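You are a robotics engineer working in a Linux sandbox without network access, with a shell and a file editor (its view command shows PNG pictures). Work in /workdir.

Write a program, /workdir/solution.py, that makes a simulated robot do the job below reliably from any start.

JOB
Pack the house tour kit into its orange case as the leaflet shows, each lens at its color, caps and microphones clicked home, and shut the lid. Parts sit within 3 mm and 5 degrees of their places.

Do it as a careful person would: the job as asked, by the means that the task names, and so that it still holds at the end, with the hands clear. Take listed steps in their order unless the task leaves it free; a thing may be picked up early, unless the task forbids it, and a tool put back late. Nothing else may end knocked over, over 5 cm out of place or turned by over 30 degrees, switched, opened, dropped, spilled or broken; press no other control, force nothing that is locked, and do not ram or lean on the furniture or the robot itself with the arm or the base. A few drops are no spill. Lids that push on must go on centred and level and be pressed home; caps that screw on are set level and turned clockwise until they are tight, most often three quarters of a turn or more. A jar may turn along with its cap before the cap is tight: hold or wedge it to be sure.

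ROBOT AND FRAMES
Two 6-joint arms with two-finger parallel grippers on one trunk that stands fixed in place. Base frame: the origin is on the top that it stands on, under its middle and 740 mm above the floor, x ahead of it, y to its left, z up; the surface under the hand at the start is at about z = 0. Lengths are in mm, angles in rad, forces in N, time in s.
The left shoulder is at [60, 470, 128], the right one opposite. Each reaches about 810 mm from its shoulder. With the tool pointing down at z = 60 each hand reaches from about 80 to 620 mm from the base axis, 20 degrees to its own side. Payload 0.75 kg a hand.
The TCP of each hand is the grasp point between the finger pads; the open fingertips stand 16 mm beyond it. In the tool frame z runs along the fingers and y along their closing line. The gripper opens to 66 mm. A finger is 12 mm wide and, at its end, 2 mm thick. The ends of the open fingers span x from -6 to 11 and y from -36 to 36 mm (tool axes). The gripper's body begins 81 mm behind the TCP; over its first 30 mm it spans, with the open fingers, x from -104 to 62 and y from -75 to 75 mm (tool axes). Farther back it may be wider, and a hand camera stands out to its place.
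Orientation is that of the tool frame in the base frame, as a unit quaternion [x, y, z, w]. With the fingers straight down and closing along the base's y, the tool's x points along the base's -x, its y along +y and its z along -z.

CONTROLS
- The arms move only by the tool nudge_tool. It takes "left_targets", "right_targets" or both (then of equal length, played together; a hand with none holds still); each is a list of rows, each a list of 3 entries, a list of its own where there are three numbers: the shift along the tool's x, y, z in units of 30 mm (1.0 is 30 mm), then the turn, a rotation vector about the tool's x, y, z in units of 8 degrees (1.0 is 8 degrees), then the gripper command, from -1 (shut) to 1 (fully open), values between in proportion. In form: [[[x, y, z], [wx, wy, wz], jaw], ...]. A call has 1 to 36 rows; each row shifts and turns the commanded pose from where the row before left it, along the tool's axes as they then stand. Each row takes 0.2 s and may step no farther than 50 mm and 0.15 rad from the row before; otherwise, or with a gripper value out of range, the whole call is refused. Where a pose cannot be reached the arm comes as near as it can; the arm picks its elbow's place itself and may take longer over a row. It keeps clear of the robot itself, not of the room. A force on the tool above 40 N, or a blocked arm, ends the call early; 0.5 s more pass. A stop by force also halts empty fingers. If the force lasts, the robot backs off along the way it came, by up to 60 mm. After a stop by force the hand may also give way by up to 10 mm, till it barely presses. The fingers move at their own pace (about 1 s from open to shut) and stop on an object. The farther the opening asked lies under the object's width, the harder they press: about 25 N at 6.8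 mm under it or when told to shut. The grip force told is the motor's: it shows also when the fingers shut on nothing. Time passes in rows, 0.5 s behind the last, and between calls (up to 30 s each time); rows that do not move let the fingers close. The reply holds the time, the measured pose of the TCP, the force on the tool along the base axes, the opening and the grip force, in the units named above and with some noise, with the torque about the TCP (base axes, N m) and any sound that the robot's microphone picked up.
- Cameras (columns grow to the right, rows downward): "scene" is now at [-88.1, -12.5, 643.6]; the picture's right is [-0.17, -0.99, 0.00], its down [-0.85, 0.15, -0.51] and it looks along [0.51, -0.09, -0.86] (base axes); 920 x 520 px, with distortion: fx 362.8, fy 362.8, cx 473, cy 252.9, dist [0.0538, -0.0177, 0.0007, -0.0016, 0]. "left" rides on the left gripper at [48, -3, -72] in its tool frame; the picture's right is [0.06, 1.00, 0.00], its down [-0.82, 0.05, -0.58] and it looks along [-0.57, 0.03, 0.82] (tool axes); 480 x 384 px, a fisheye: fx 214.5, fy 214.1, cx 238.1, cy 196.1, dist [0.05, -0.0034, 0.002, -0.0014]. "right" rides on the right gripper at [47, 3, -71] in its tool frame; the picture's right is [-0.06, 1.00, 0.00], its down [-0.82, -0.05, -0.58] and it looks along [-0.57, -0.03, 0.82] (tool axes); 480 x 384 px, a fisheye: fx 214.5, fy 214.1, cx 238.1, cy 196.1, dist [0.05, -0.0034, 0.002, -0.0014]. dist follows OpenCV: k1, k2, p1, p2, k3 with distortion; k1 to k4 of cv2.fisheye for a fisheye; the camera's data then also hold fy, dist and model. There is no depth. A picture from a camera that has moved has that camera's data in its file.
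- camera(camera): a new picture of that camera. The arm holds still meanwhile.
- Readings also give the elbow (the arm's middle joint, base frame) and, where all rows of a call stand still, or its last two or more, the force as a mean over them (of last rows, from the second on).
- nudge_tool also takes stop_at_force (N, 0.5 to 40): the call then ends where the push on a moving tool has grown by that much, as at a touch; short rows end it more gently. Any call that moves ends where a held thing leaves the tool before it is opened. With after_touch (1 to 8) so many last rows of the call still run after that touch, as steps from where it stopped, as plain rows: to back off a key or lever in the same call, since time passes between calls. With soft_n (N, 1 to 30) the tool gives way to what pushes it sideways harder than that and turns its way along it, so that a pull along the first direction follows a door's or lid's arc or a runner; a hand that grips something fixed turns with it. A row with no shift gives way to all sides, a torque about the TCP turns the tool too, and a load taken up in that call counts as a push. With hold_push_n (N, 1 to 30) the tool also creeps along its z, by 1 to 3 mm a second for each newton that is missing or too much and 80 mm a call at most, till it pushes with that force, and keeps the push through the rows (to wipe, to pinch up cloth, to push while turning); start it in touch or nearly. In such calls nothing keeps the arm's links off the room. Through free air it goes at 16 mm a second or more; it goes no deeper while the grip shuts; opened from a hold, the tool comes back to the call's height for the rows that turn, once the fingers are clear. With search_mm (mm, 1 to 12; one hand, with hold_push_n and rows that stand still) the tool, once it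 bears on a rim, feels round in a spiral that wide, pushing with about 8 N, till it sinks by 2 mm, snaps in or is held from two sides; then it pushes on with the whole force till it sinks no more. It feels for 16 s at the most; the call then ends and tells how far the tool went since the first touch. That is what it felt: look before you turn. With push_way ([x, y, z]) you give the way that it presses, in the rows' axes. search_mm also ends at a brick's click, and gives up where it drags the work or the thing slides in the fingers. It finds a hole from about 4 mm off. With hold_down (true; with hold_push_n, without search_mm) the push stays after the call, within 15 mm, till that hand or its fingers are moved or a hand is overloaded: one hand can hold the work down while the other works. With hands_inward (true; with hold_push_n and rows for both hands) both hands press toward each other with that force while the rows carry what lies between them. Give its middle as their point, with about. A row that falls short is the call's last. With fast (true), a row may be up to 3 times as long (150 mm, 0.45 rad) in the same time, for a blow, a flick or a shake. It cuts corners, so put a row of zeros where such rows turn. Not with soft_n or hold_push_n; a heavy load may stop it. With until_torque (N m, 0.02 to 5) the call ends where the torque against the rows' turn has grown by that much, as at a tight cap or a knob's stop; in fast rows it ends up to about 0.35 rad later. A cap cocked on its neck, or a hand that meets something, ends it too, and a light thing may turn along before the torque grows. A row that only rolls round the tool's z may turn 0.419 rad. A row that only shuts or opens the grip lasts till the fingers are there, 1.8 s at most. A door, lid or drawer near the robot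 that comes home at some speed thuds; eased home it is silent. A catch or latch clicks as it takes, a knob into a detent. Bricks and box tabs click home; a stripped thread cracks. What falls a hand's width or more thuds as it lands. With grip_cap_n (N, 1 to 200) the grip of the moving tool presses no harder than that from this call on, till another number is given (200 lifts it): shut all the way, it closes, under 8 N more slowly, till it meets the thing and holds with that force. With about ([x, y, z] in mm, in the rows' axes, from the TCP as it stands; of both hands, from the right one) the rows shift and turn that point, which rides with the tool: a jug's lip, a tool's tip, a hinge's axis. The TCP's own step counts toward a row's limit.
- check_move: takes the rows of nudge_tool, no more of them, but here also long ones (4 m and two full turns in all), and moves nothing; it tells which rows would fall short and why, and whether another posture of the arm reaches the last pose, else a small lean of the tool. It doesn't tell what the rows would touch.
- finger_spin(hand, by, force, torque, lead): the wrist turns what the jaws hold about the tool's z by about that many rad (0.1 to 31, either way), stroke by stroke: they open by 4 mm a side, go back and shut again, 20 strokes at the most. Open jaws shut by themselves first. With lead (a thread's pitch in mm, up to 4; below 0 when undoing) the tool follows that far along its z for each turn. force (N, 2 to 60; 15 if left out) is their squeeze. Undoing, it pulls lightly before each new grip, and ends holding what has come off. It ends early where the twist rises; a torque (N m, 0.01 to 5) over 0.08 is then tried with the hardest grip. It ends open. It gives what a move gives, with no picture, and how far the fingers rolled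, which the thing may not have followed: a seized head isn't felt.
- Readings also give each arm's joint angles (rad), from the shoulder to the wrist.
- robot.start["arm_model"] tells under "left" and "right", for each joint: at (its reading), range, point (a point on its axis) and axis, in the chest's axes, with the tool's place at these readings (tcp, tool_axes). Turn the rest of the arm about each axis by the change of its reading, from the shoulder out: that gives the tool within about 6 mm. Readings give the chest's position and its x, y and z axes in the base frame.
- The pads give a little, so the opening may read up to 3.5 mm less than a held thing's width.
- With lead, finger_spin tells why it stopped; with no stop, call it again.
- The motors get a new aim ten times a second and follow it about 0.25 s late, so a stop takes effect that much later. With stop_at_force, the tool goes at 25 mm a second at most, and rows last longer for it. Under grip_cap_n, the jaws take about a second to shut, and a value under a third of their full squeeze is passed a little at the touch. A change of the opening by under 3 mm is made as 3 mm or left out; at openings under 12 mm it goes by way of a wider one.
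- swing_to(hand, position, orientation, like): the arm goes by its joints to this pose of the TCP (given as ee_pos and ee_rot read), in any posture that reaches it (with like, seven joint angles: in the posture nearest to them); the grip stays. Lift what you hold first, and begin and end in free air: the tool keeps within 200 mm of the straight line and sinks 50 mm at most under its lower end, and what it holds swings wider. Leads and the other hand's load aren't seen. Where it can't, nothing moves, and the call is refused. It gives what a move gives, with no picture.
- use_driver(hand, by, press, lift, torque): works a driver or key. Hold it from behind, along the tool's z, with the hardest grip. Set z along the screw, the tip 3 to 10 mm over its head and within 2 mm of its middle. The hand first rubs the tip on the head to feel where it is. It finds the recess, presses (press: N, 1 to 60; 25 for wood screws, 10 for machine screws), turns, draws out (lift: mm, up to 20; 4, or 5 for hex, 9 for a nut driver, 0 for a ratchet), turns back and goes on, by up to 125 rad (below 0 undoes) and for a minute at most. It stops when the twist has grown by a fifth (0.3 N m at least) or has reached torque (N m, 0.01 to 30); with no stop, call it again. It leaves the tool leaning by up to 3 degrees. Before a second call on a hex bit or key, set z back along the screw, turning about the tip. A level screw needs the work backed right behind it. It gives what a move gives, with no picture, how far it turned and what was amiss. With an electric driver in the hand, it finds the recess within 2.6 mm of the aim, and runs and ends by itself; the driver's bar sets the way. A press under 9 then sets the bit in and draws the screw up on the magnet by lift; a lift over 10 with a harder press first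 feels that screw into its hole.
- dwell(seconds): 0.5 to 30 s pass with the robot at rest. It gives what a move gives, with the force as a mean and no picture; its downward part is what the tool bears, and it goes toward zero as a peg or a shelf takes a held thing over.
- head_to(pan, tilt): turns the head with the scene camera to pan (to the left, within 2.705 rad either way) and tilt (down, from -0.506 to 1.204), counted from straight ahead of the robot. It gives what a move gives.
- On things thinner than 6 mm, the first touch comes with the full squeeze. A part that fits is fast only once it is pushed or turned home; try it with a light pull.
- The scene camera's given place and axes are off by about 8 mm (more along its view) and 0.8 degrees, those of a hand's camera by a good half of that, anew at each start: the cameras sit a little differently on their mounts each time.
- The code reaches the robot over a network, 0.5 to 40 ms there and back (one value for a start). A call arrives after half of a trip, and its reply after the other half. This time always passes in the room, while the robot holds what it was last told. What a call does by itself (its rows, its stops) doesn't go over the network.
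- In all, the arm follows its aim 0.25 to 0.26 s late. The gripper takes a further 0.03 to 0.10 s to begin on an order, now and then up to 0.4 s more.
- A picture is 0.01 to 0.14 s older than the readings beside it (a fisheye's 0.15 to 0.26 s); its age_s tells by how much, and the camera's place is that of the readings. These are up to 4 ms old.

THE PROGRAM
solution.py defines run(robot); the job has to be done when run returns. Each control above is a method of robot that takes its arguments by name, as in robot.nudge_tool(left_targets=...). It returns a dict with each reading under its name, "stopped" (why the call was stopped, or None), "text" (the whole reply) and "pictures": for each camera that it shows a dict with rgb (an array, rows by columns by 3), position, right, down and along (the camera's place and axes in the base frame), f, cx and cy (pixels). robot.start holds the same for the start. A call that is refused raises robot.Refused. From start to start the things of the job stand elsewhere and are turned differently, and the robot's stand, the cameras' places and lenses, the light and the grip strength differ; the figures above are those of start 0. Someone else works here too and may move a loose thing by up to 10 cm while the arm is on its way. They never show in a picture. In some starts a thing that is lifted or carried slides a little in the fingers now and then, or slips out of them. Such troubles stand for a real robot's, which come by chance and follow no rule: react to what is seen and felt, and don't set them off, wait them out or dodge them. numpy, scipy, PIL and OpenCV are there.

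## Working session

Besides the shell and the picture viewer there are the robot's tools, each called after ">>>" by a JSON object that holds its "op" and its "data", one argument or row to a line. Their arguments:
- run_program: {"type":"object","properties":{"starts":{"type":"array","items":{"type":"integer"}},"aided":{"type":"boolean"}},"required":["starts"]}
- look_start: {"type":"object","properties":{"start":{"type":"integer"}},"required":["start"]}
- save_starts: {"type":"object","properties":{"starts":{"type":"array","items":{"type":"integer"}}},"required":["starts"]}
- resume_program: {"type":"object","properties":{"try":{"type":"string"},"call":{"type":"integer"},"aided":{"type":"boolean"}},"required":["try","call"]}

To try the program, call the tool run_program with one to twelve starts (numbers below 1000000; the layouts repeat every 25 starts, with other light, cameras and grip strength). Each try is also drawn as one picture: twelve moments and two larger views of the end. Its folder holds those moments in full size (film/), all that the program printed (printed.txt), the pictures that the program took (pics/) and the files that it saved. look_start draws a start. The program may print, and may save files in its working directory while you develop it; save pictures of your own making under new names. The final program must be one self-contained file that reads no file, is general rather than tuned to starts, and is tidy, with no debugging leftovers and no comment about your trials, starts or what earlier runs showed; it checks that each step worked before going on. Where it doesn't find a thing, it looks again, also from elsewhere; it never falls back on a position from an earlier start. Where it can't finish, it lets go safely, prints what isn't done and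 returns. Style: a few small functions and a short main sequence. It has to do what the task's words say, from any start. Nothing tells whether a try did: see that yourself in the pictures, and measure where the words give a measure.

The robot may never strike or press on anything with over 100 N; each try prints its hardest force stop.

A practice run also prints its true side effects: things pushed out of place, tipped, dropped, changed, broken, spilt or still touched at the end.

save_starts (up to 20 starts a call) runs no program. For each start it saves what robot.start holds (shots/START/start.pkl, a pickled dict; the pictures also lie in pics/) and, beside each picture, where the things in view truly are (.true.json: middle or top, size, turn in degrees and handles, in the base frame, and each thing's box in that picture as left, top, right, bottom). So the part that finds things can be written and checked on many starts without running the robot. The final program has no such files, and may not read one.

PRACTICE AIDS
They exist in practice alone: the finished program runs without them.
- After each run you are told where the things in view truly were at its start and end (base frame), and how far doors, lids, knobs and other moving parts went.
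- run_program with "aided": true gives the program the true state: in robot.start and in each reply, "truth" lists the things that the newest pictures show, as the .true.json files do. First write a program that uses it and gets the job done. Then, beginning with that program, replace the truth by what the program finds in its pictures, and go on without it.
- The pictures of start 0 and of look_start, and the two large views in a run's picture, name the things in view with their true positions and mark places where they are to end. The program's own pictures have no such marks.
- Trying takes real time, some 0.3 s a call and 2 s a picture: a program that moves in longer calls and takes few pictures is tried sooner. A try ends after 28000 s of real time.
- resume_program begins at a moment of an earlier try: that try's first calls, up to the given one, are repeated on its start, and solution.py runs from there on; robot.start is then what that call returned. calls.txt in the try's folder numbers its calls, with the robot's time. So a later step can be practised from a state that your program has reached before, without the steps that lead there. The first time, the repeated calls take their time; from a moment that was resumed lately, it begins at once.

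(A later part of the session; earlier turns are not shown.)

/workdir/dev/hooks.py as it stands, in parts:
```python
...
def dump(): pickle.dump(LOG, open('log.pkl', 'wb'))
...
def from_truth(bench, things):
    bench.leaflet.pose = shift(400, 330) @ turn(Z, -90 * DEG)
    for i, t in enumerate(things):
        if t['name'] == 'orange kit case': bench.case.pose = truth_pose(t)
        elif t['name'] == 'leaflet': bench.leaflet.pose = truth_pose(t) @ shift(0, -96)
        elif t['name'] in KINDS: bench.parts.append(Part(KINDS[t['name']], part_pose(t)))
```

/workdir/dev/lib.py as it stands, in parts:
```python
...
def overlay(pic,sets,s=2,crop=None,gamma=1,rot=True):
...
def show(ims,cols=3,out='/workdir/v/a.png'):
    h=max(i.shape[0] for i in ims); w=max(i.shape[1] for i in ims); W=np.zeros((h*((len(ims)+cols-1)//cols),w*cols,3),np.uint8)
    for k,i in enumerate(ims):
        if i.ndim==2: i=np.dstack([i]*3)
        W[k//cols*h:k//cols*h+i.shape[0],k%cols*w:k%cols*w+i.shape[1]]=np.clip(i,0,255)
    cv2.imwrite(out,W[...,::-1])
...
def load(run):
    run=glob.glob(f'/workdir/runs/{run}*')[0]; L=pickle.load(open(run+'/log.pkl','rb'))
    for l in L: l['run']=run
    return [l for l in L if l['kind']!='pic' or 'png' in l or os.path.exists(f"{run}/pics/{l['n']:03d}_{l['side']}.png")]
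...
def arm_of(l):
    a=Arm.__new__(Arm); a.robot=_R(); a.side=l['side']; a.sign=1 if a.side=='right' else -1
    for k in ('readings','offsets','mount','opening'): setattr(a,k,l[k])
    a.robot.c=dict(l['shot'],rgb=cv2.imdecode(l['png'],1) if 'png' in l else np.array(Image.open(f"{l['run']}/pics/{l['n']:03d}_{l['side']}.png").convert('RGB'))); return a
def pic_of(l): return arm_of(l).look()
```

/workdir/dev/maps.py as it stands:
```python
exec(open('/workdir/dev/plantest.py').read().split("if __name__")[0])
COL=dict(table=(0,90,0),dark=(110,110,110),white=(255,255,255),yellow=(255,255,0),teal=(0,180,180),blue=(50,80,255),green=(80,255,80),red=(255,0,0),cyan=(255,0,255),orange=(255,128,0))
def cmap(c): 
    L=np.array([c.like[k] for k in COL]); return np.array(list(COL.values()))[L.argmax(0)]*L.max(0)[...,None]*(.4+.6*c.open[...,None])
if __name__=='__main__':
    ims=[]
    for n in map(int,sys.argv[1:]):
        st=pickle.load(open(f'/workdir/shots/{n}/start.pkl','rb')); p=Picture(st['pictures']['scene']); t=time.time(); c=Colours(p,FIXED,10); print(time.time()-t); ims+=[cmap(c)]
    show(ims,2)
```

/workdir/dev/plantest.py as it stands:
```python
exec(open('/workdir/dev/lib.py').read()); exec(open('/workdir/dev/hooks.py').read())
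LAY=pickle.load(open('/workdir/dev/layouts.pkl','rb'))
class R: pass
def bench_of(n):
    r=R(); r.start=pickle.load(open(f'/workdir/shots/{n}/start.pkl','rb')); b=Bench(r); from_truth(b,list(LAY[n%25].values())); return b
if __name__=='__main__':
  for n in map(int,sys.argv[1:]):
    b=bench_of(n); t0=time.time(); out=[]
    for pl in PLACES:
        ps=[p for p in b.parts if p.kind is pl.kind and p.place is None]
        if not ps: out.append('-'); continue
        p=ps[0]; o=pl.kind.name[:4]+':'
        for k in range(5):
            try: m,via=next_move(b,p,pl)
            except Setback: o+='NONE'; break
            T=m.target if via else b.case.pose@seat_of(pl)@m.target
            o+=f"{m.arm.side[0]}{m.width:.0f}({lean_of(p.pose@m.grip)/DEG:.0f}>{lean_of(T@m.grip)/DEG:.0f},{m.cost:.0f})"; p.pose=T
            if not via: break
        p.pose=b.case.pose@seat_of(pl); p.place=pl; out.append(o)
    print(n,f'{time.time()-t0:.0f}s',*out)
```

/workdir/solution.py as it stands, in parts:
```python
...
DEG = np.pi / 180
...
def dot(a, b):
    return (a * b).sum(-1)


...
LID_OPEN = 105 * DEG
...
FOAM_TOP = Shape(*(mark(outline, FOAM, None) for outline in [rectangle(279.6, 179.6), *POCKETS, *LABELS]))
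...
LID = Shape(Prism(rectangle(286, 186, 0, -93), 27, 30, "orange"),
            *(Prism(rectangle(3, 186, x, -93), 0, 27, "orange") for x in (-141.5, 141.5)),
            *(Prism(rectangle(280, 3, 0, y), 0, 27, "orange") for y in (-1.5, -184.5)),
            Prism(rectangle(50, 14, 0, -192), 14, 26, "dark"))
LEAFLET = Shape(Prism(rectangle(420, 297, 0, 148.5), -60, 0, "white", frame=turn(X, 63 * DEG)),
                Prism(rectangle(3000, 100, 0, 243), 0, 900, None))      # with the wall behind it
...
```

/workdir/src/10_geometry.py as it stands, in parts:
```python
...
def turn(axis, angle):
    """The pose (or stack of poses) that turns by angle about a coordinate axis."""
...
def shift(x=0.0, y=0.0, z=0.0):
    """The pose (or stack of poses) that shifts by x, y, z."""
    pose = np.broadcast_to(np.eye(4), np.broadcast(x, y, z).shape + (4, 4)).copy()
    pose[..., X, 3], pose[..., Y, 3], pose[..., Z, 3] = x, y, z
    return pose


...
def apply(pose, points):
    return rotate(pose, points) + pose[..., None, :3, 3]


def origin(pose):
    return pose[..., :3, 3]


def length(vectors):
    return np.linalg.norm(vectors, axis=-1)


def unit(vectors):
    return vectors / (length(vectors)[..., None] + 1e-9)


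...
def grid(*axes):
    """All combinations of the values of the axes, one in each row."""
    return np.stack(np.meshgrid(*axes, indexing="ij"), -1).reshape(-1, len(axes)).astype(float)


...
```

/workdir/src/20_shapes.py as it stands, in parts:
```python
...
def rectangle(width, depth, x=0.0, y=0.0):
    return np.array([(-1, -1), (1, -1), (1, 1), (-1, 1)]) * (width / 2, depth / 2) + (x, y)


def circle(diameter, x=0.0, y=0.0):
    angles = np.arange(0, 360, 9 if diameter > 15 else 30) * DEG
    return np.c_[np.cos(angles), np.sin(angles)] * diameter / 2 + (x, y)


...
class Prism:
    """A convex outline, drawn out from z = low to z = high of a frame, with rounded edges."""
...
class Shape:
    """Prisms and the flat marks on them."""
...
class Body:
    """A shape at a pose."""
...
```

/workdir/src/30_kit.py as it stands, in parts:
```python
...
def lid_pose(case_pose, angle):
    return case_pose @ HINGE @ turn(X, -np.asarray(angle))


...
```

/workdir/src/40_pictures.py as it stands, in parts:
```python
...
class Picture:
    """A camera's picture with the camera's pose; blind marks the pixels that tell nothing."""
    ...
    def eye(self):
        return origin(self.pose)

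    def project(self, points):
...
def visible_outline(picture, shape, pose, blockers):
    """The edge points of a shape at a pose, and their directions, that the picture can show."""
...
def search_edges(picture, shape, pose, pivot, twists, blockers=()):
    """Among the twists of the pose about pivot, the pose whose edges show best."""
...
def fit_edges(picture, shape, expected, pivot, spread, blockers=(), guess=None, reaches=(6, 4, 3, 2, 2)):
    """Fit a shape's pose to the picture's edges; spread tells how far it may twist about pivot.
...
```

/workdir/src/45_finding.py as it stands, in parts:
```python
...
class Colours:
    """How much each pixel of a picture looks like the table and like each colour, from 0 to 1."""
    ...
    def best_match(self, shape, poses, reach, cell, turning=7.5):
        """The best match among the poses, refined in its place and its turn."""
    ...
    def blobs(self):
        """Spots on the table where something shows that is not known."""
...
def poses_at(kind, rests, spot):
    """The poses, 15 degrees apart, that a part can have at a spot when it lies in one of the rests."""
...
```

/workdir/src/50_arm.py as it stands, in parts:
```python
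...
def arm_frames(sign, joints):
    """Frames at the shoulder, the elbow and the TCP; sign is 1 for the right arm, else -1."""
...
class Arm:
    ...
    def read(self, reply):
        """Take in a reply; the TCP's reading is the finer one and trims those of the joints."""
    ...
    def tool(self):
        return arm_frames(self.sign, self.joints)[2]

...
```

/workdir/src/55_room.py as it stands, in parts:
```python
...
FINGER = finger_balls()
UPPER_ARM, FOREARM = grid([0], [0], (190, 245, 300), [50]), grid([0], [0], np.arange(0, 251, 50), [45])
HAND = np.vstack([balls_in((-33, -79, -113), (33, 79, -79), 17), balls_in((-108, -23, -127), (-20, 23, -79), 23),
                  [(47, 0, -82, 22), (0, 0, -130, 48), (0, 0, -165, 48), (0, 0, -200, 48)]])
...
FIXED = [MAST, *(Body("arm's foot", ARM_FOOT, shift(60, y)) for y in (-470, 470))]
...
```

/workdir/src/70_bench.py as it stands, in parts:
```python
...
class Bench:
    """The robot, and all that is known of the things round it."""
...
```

View /workdir/v/a.png

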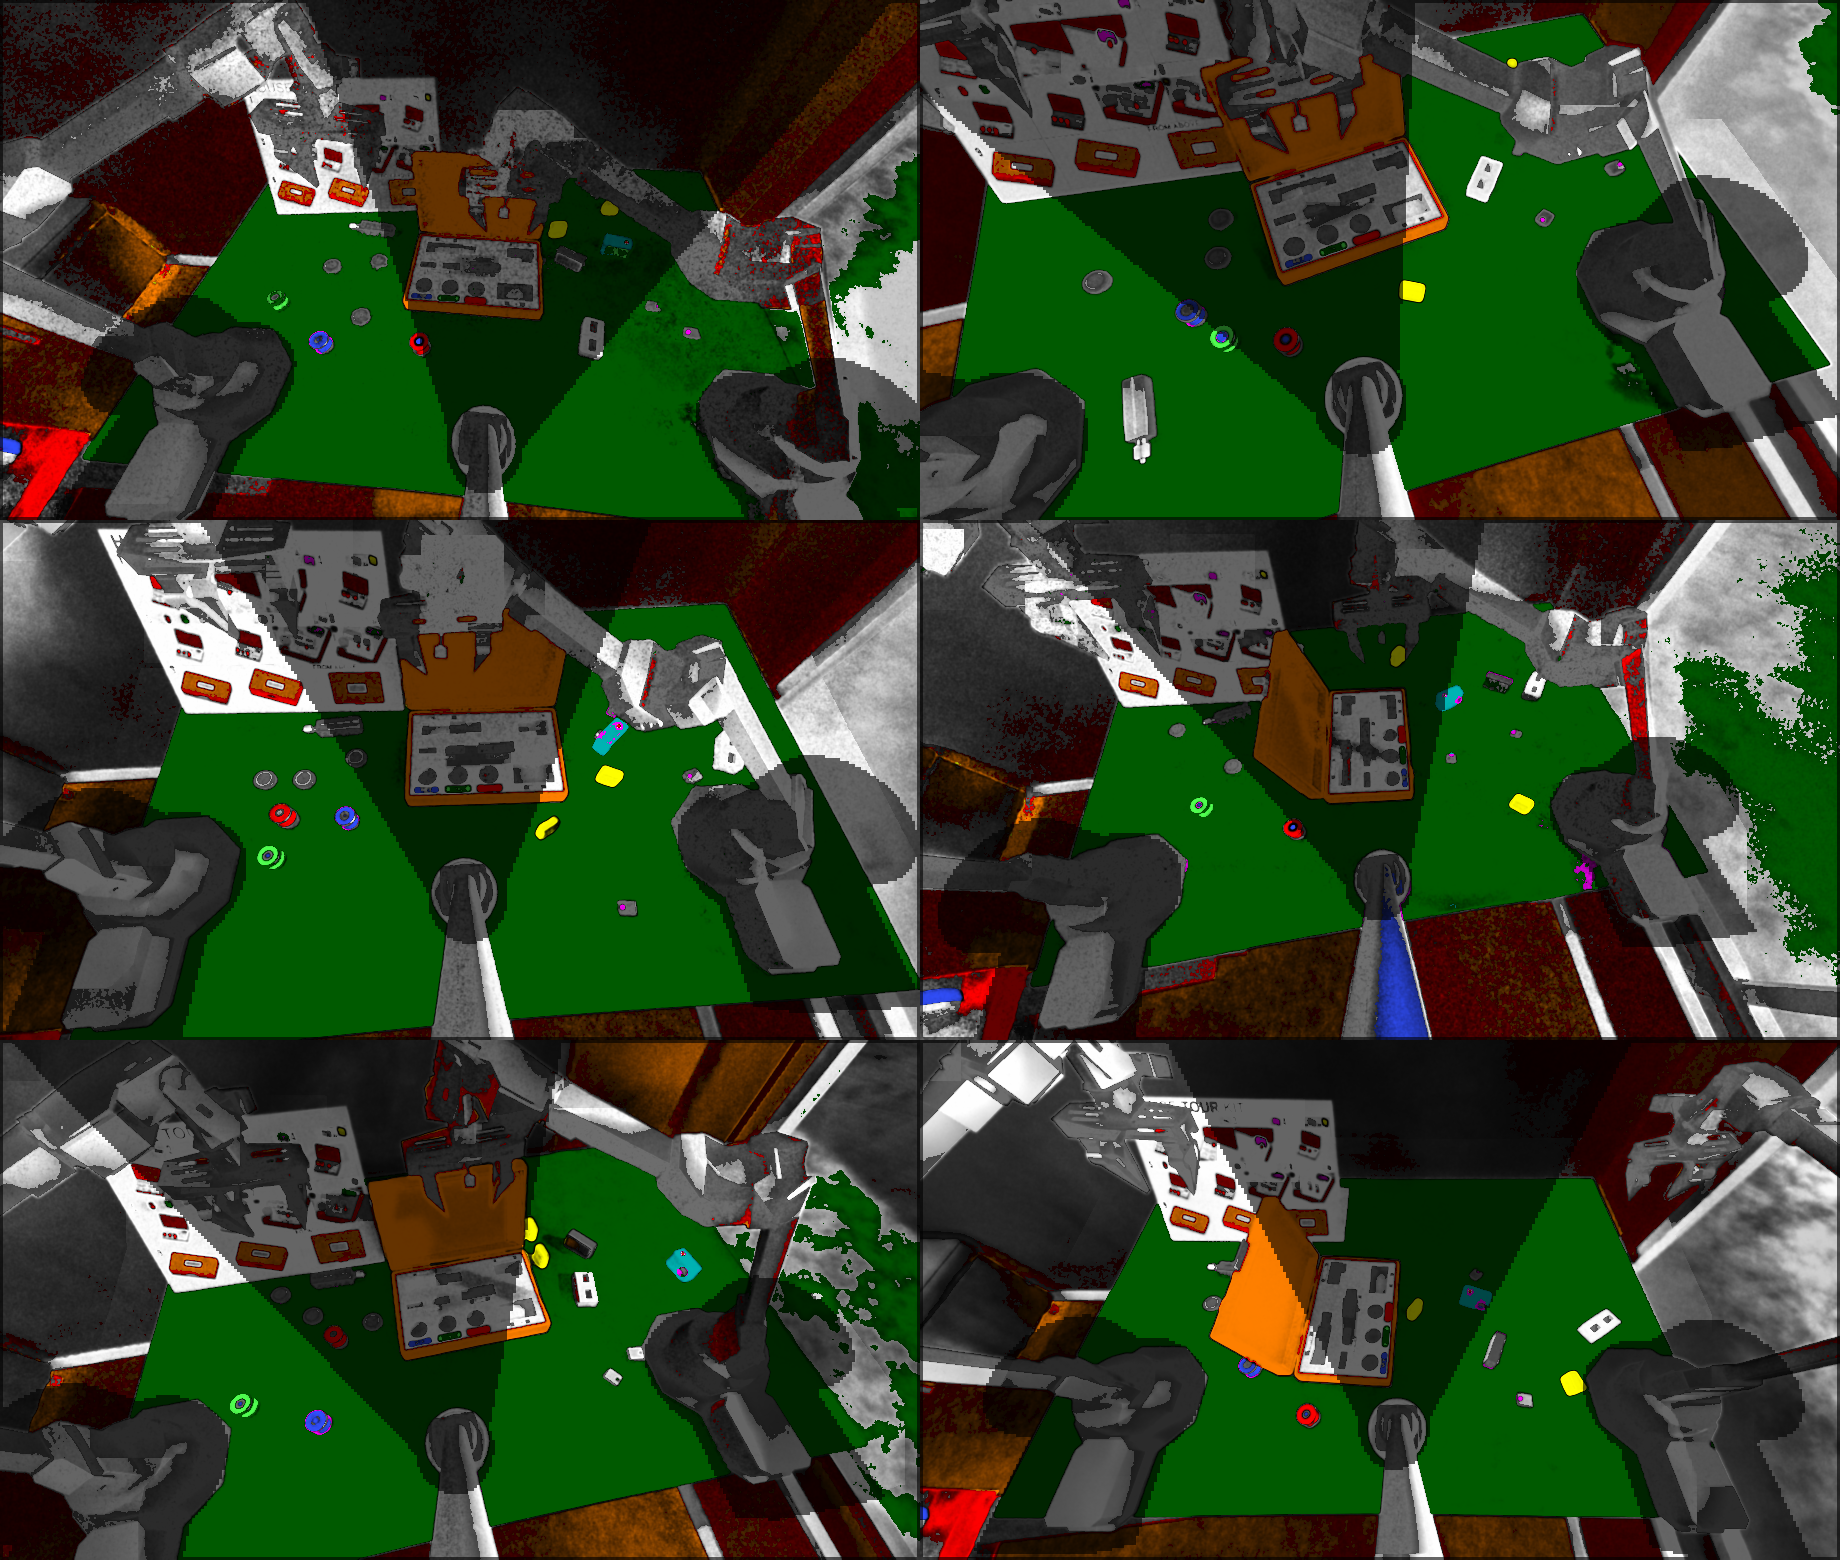

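```bash
cd /workdir && cat > dev/fixedshow.py <<'E'
exec(open('/workdir/dev/lib.py').read())
MAST=Body("mast", Shape(Prism(circle(90), 0, 45, None), Prism(circle(64), 45, 90, None),Prism(circle(36), 0, 720, None,frame=shift(z=60)@turn(Y,-16*DEG))), np.eye(4))
ARM_FOOT = Shape(Prism(circle(204), 0, 15, None), Prism(circle(140), 0, 150, None),Prism(rectangle(130, 100, -130), 0, 70, None))
F=[MAST, *(Body("arm's foot", ARM_FOOT, shift(60, y)) for y in (-470, 470))]
L=[l for r in ('013_start27','013_start0','013_start3') for l in load(r) if l['kind']=='pic']
fin={(l['run'],l['side']):l for l in L}
L12=[l for l in load('012') if l['kind']=='pic']
for l in L12: l['run0']='/workdir/runs/013_start27'
c=[]
for l in L+L12:
    f=fin[l.get('run0',l['run']),l['side']]; l['offsets'],l['mount']=f['offsets'],f['mount']; a=arm_of(l); T=a.tool@a.mount
    sc=lambda q:dot(unit(np.array(q)-origin(T)),T[:3,2])-length(np.array(q)-origin(T))/1500
    c.append((sc((-40,0,200)),sc((60,-470,40)),sc((60,470,40))))
c=np.array(c); ims=[]
for i in list(np.argsort(-c[:,0])[:5])+list(np.argsort(-c[:,1])[:3])+list(np.argsort(-c[:,2])[:1]):
    p=pic_of((L+L12)[i]); ims.append(overlay(p,[visible_outline(p,b.shape,b.pose,[])[0][::2] for b in F],1.35,gamma=.6))
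show(ims,3)
E
python3 dev/fixedshow.py
```

```text
(no output)
```

View /workdir/v/a.png

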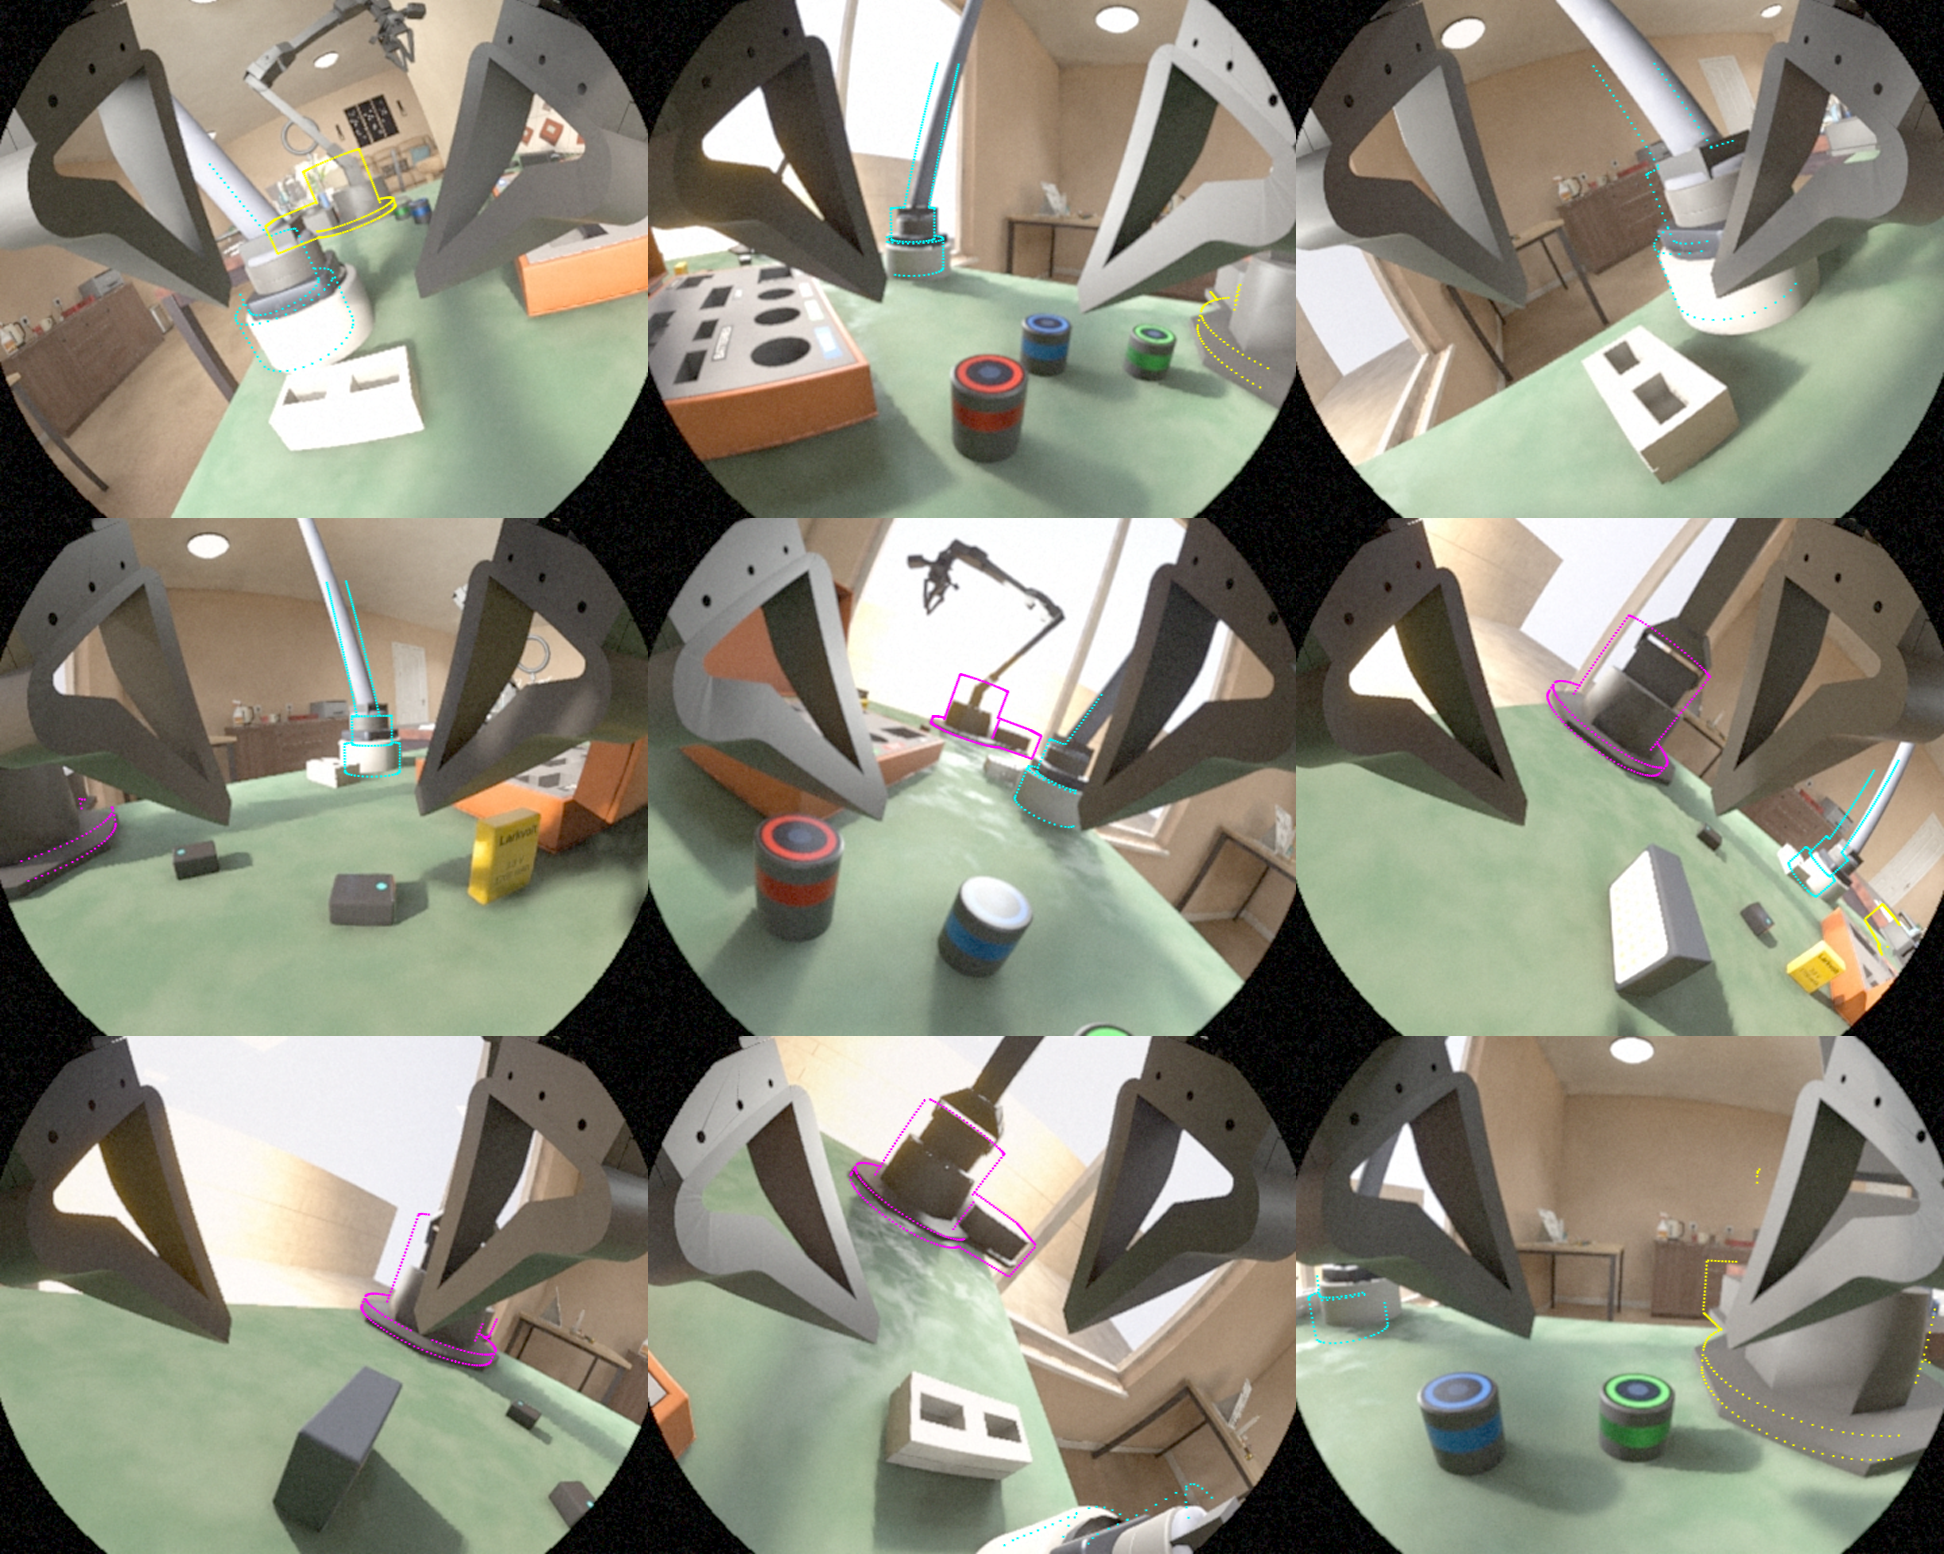

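```bash
cd /workdir && python3 - <<'E'
s=open('src/55_room.py').read()
i=s.index('MAST = '); j=s.index('FIXED =')
s=s[:i]+'''MAST = Body("mast", Shape(Prism(circle(92), 0, 47, None), Prism(circle(66), 47, 92, None),
                          Prism(circle(40), 0, 500, None, frame=shift(z=60) @ turn(Y, -17 * DEG))), np.eye(4))
ARM_FOOT = Shape(Prism(circle(206), 0, 18, None), Prism(circle(140), 0, 150, None),
                 Prism(rectangle(130, 100, -130), 0, 70, None))
'''+s[j:]
open('src/55_room.py','w').write(s)
s=open('src/45_finding.py').read()
s+='''

def find_case(picture):
    """The open case's pose according to a picture of the whole table, and how well it is borne out."""
    colours = Colours(picture, FIXED)
    yaws = turn(Z, np.arange(0, 360, 15) * DEG)
    rough = max((match for spot in grid((200, 400), (-220, 0, 220))
                 for match in colours.match(OPEN_CASE, shift(*spot) @ yaws, 120, 12)), key=lambda match: match.quality)
    pose = colours.best_match(OPEN_CASE, (rough.pose @ yaws[[-1, 0, 1]]), 40, 4).pose
    steps = np.arange(-12, 13, 2)
    pose = search_edges(picture, FOAM_TOP, pose, pose, grid(steps, steps, [0], [0], [0], np.arange(-5, 6) * DEG))
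    return fit_edges(picture, FOAM_TOP, pose, pose, (10, 10, 0, 0, 0, 0.05),
                     [Body("lid", LID, lid_pose(pose, LID_OPEN))], reaches=(3, 2, 2))


def find_leaflet(picture, known):
    """The best match of the leaflet, which leans on the wall across the table."""
    colours = Colours(picture, known, 8)
    yaws = turn(Z, np.arange(-102, -77, 4) * DEG)
    rough = max((match for spot in grid((380, 520), (-350, -120, 120, 350))
                 for match in colours.match(LEAFLET, shift(*spot) @ yaws, 130, 12)), key=lambda match: match.quality)
    return colours.best_match(LEAFLET, rough.pose[None], 60, 5, turning=3)


def find_parts(colours, wanted, rests=None):
    """Matches, best first, of the wanted kinds of part at the picture's blobs; one for each blob."""
    found = []
    for spot in colours.blobs():
        matches = [(max(colours.match(kind.shape, poses_at(kind, rests(kind), spot), 30, 2.5),
                        key=lambda match: match.quality), kind) for kind in wanted]
        found += [(colours.best_match(kind.shape, match.pose[None], 9, 1.5), kind)
                  for match, kind in sorted(matches, key=lambda pair: -pair[0].quality)[:2] if match.quality > 0.15]
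    return sorted(found, key=lambda pair: -pair[0].quality)
'''
open('src/45_finding.py','w').write(s)
E
cat > dev/dettest.py <<'E'
exec(open('/workdir/dev/maps.py').read().split("if __name__")[0])
def start_picture(n):
    b=bench_of(n); p=Picture(b.robot.start['pictures']['scene'])
    for a in b.arms:
        u,f,t=arm_frames(a.sign,a.joints)
        for T,B in ((u,np.vstack([UPPER_ARM,[(0,0,60,50),(0,0,120,50),(60,0,300,55)]])),(f,FOREARM),(t,HAND),(t@shift(y=33),FINGER),(t@shift(y=-33),FINGER*(1,-1,1,1))):
            for c,r in zip(apply(T,B[:,:3]),B[:,3]):
                if dot(c-p.eye,p.pose[:3,2])>60: cv2.circle(p.blind,tuple(p.project(c).astype(int).tolist()),int((r+10)*p.focus[0]/dot(c-p.eye,p.pose[:3,2])*1.15),1,-1)
    return b,p
yaw=lambda T:np.arctan2(T[1,0],T[0,0])/DEG
wrap=lambda a,m=360:(a+m/2)%m-m/2
if __name__=='__main__':
  ims=[]; LF={}
  for n in range(int(sys.argv[1]),int(sys.argv[2])):
    b,p=start_picture(n); t0=time.time(); T,sh=find_case(p); tc=b.case.pose; b.case.pose=T; t1=time.time()
    m=find_leaflet(p,[*FIXED,b.case,b.lid]); has=any(t['name']=='leaflet' for t in LAY[n%25].values()); LF[n]=m.pose
    print(n,f'case {sh:.2f}',(origin(T)-origin(tc))[:2].round(0),f'{wrap(yaw(T)-yaw(tc)):.1f} {t1-t0:.1f}s leaflet {m.quality:.2f}',(origin(m.pose)-has*origin(b.leaflet.pose))[:2].round(0),f'{yaw(m.pose)-has*yaw(b.leaflet.pose):.1f} {time.time()-t1:.1f}s')
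    ims.append(overlay(p,[visible_outline(p,LEAFLET,m.pose,[])[0][::3],apply(m.pose,grid(np.arange(-200,1100,10),[193],[0])),visible_outline(p,OPEN_CASE,T,[])[0][::3]],.7))
  show(ims[:12],3)
E
python3 dev/dettest.py 0 25
```

```text
Traceback (most recent call last):
  File "/workdir/dev/dettest.py", line 1, in <module>
    exec(open('/workdir/dev/maps.py').read().split("if __name__")[0])
    ~~~~^^^^^^^^^^^^^^^^^^^^^^^^^^^^^^^^^^^^^^^^^^^^^^^^^^^^^^^^^^^^^
  File "<string>", line 1
    exec(open('/workdir/dev/plantest.py').read().split("
                                                       ^
SyntaxError: unterminated string literal (detected at line 1)
```

View /workdir/v/a.png

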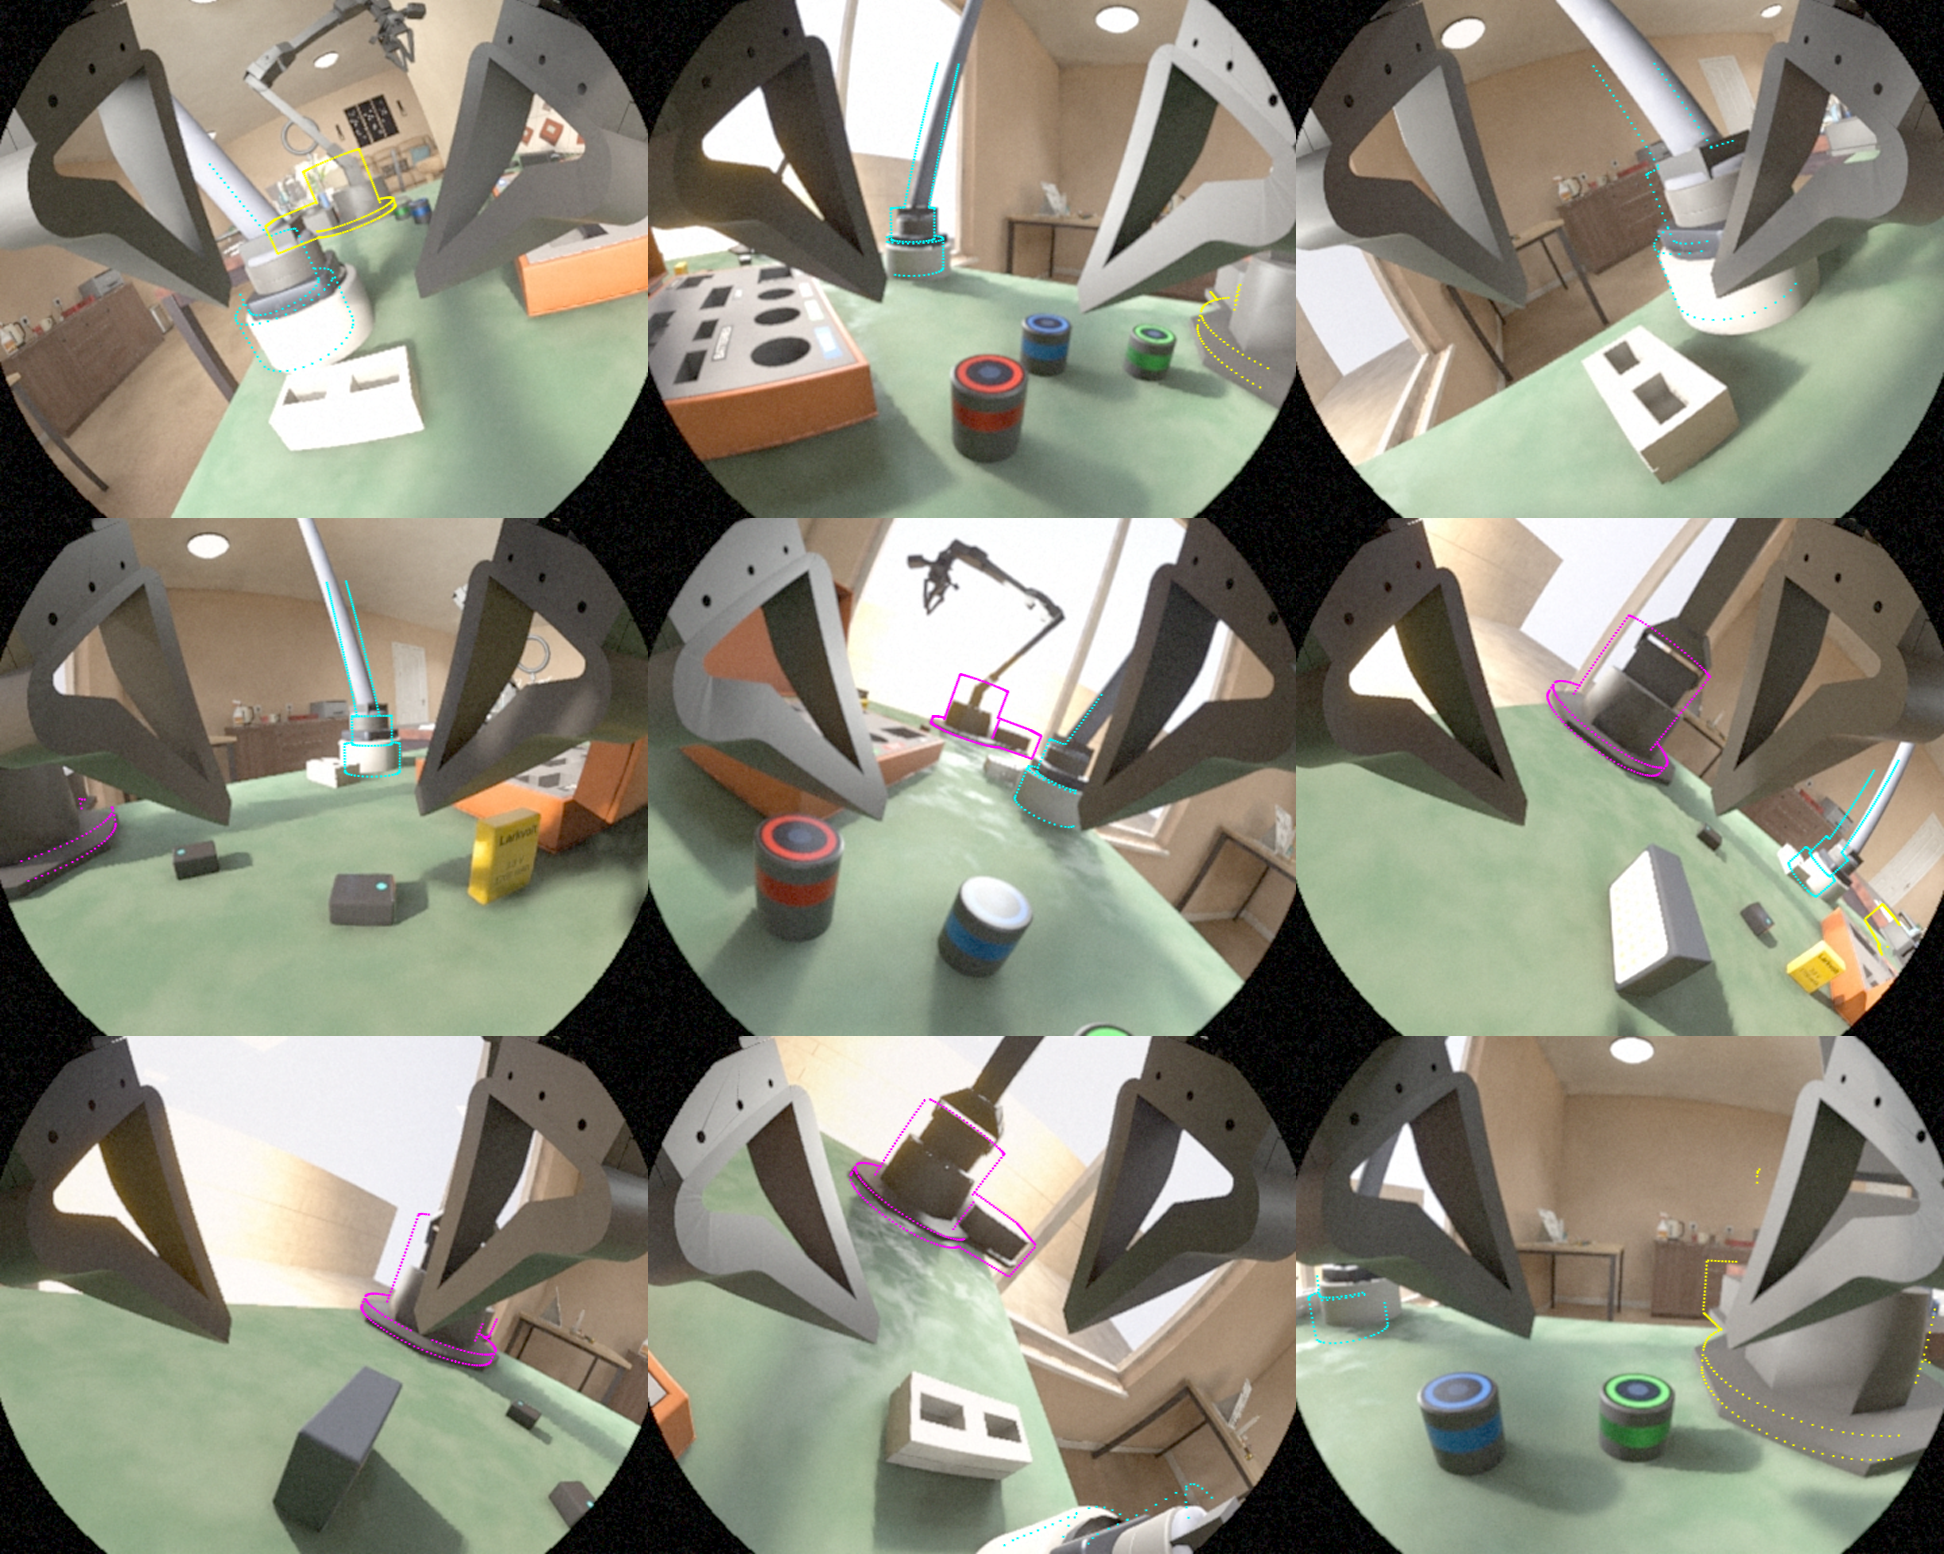

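```bash
cd /workdir && cat > dev/all.py <<'E'
exec(open('/workdir/dev/lib.py').read()); exec(open('/workdir/dev/hooks.py').read())
LAY=pickle.load(open('/workdir/dev/layouts.pkl','rb'))
LF=pickle.load(open('/workdir/dev/leaflets.pkl','rb')) if os.path.exists('/workdir/dev/leaflets.pkl') else {}
class R: pass
def bench_of(n):
    r=R(); r.start=pickle.load(open(f'/workdir/shots/{n}/start.pkl','rb')); b=Bench(r); from_truth(b,list(LAY[n%25].values()))
    if n%25 in LF and not any(t['name']=='leaflet' for t in LAY[n%25].values()): b.leaflet.pose=LF[n%25]
    return b
COL=dict(table=(0,90,0),dark=(110,110,110),white=(255,255,255),yellow=(255,255,0),teal=(0,180,180),blue=(50,80,255),green=(80,255,80),red=(255,0,0),cyan=(255,0,255),orange=(255,128,0))
def cmap(c): 
    L=np.array([c.like[k] for k in COL]); return np.array(list(COL.values()))[L.argmax(0)]*L.max(0)[...,None]*(.4+.6*c.open[...,None])
def start_picture(n):
    b=bench_of(n); p=Picture(b.robot.start['pictures']['scene'])
    for a in b.arms:
        u,f,t=arm_frames(a.sign,a.joints)
        for T,B in ((u,np.vstack([UPPER_ARM,[(0,0,60,50),(0,0,120,50),(60,0,300,55)]])),(f,FOREARM),(t,HAND),(t@shift(y=33),FINGER),(t@shift(y=-33),FINGER*(1,-1,1,1))):
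            for c,r in zip(apply(T,B[:,:3]),B[:,3]):
                if dot(c-p.eye,p.pose[:3,2])>60: cv2.circle(p.blind,tuple(p.project(c).astype(int).tolist()),int((r+10)*p.focus[0]/dot(c-p.eye,p.pose[:3,2])*1.15),1,-1)
    return b,p
yaw=lambda T:np.arctan2(T[1,0],T[0,0])/DEG
wrap=lambda a,m=360:(a+m/2)%m-m/2
E
cat > dev/dettest.py <<'E'
exec(open('/workdir/dev/all.py').read())
ims=[]; F={}
for n in range(int(sys.argv[1]),int(sys.argv[2])):
    b,p=start_picture(n); t0=time.time(); T,sh=find_case(p); tc=b.case.pose; b.case.pose=T; t1=time.time()
    m=find_leaflet(p,[*FIXED,b.case,b.lid]); has=any(t['name']=='leaflet' for t in LAY[n%25].values()); F[n]=m.pose
    print(n,f'case {sh:.2f}',(origin(T)-origin(tc))[:2].round(0),f'{wrap(yaw(T)-yaw(tc)):.1f} {t1-t0:.1f}s leaflet {m.quality:.2f}',(origin(m.pose)-has*origin(b.leaflet.pose))[:2].round(0),f'{yaw(m.pose)-has*yaw(b.leaflet.pose):.1f} {time.time()-t1:.1f}s')
    ims.append(overlay(p,[visible_outline(p,LEAFLET,m.pose,[])[0][::3],apply(m.pose,grid(np.arange(-200,1100,10),[193],[0])),visible_outline(p,OPEN_CASE,T,[])[0][::3]],.7))
show(ims[:9],3); pickle.dump(F,open('/workdir/dev/lf_found.pkl','wb'))
E
sed -i '1,5d' dev/plantest.py; sed -i "1i exec(open('/workdir/dev/all.py').read())\nif 1:" dev/plantest.py; sed -i "1c exec(open('/workdir/dev/all.py').read())" dev/plandiag.py
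python3 dev/dettest.py 0 25
```

```text
0 case 0.64 [6. 1.] 1.5 0.9s leaflet 0.41 [358. 461.] -75.2 0.5s
1 case 0.88 [ -9. -13.] 0.3 0.8s leaflet 0.58 [-15. -28.] 0.0 0.5s
2 case 0.80 [ 3. -9.] -0.3 0.8s leaflet 0.67 [  68. -101.] -1.7 0.5s
3 case 0.84 [6. 4.] 0.4 0.8s leaflet 0.75 [ 686. -718.] -103.2 0.5s
4 case 0.54 [  3. -10.] -0.5 0.8s leaflet 0.65 [ 211. -882.] 15.8 0.5s
5 case 0.79 [14. -9.] -0.5 1.0s leaflet 0.42 [ 231. -293.] 11.8 0.5s
6 case 0.60 [13.  5.] 0.1 0.9s leaflet 0.81 [ 738. -670.] -104.8 0.4s
7 case 0.75 [ 6. 14.] -0.8 0.8s leaflet 0.80 [ 44. 123.] -10.0 0.5s
8 case 0.75 [-6. -2.] 0.4 0.9s leaflet 0.78 [ 287. -150.] 6.8 0.4s
9 case 0.67 [13. -2.] -0.3 0.8s leaflet 0.63 [14. 26.] -2.8 0.4s
10 case 0.91 [ 3. -5.] 0.6 0.8s leaflet 0.34 [  -8. -117.] -11.7 0.4s
11 case 0.64 [-8.  5.] -0.1 0.8s leaflet 0.59 [-11.  52.] -1.8 0.5s
12 case 0.61 [17. 10.] -0.4 0.8s leaflet 0.85 [859. 196.] -92.7 0.5s
13 case 0.85 [12.  9.] 0.9 0.8s leaflet 0.55 [387. 332.] -91.2 0.4s
14 case 0.88 [-16.  -4.] 0.1 0.9s leaflet 0.57 [-17.   4.] -1.2 0.5s
15 case 0.91 [  6. -19.] -1.0 0.8s leaflet 0.69 [  7. -18.] -2.2 0.5s
16 case 0.82 [ 2. -1.] 0.2 0.9s leaflet 0.22 [473. 315.] -95.2 0.5s
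17 case 0.87 [-8. 14.] 0.4 0.8s leaflet 0.29 [ -11. -111.] -2.2 0.5s
18 case 0.86 [-1. 11.] 0.0 0.9s leaflet 0.26 [  -8. -194.] -7.0 0.5s
19 case 0.88 [-3. -6.] 0.5 0.9s leaflet 0.88 [ 231. -749.] -5.2 0.5s
20 case 0.91 [-3.  5.] -0.8 0.8s leaflet 0.46 [  -8. -122.] -2.8 0.5s
21 case 0.81 [ 1. -2.] -1.2 0.9s leaflet 0.52 [   5. -129.] -2.0 0.5s
22 case 0.60 [17. 10.] 0.5 0.8s leaflet 0.27 [465. 296.] -99.2 0.5s
23 case 0.62 [ 1. -2.] 0.6 0.8s leaflet 0.82 [ 825. -558.] -104.8 0.5s
24 case 0.56 [ 1. -6.] 0.2 0.8s leaflet 0.66 [589. 253.] -100.7 0.5s
```

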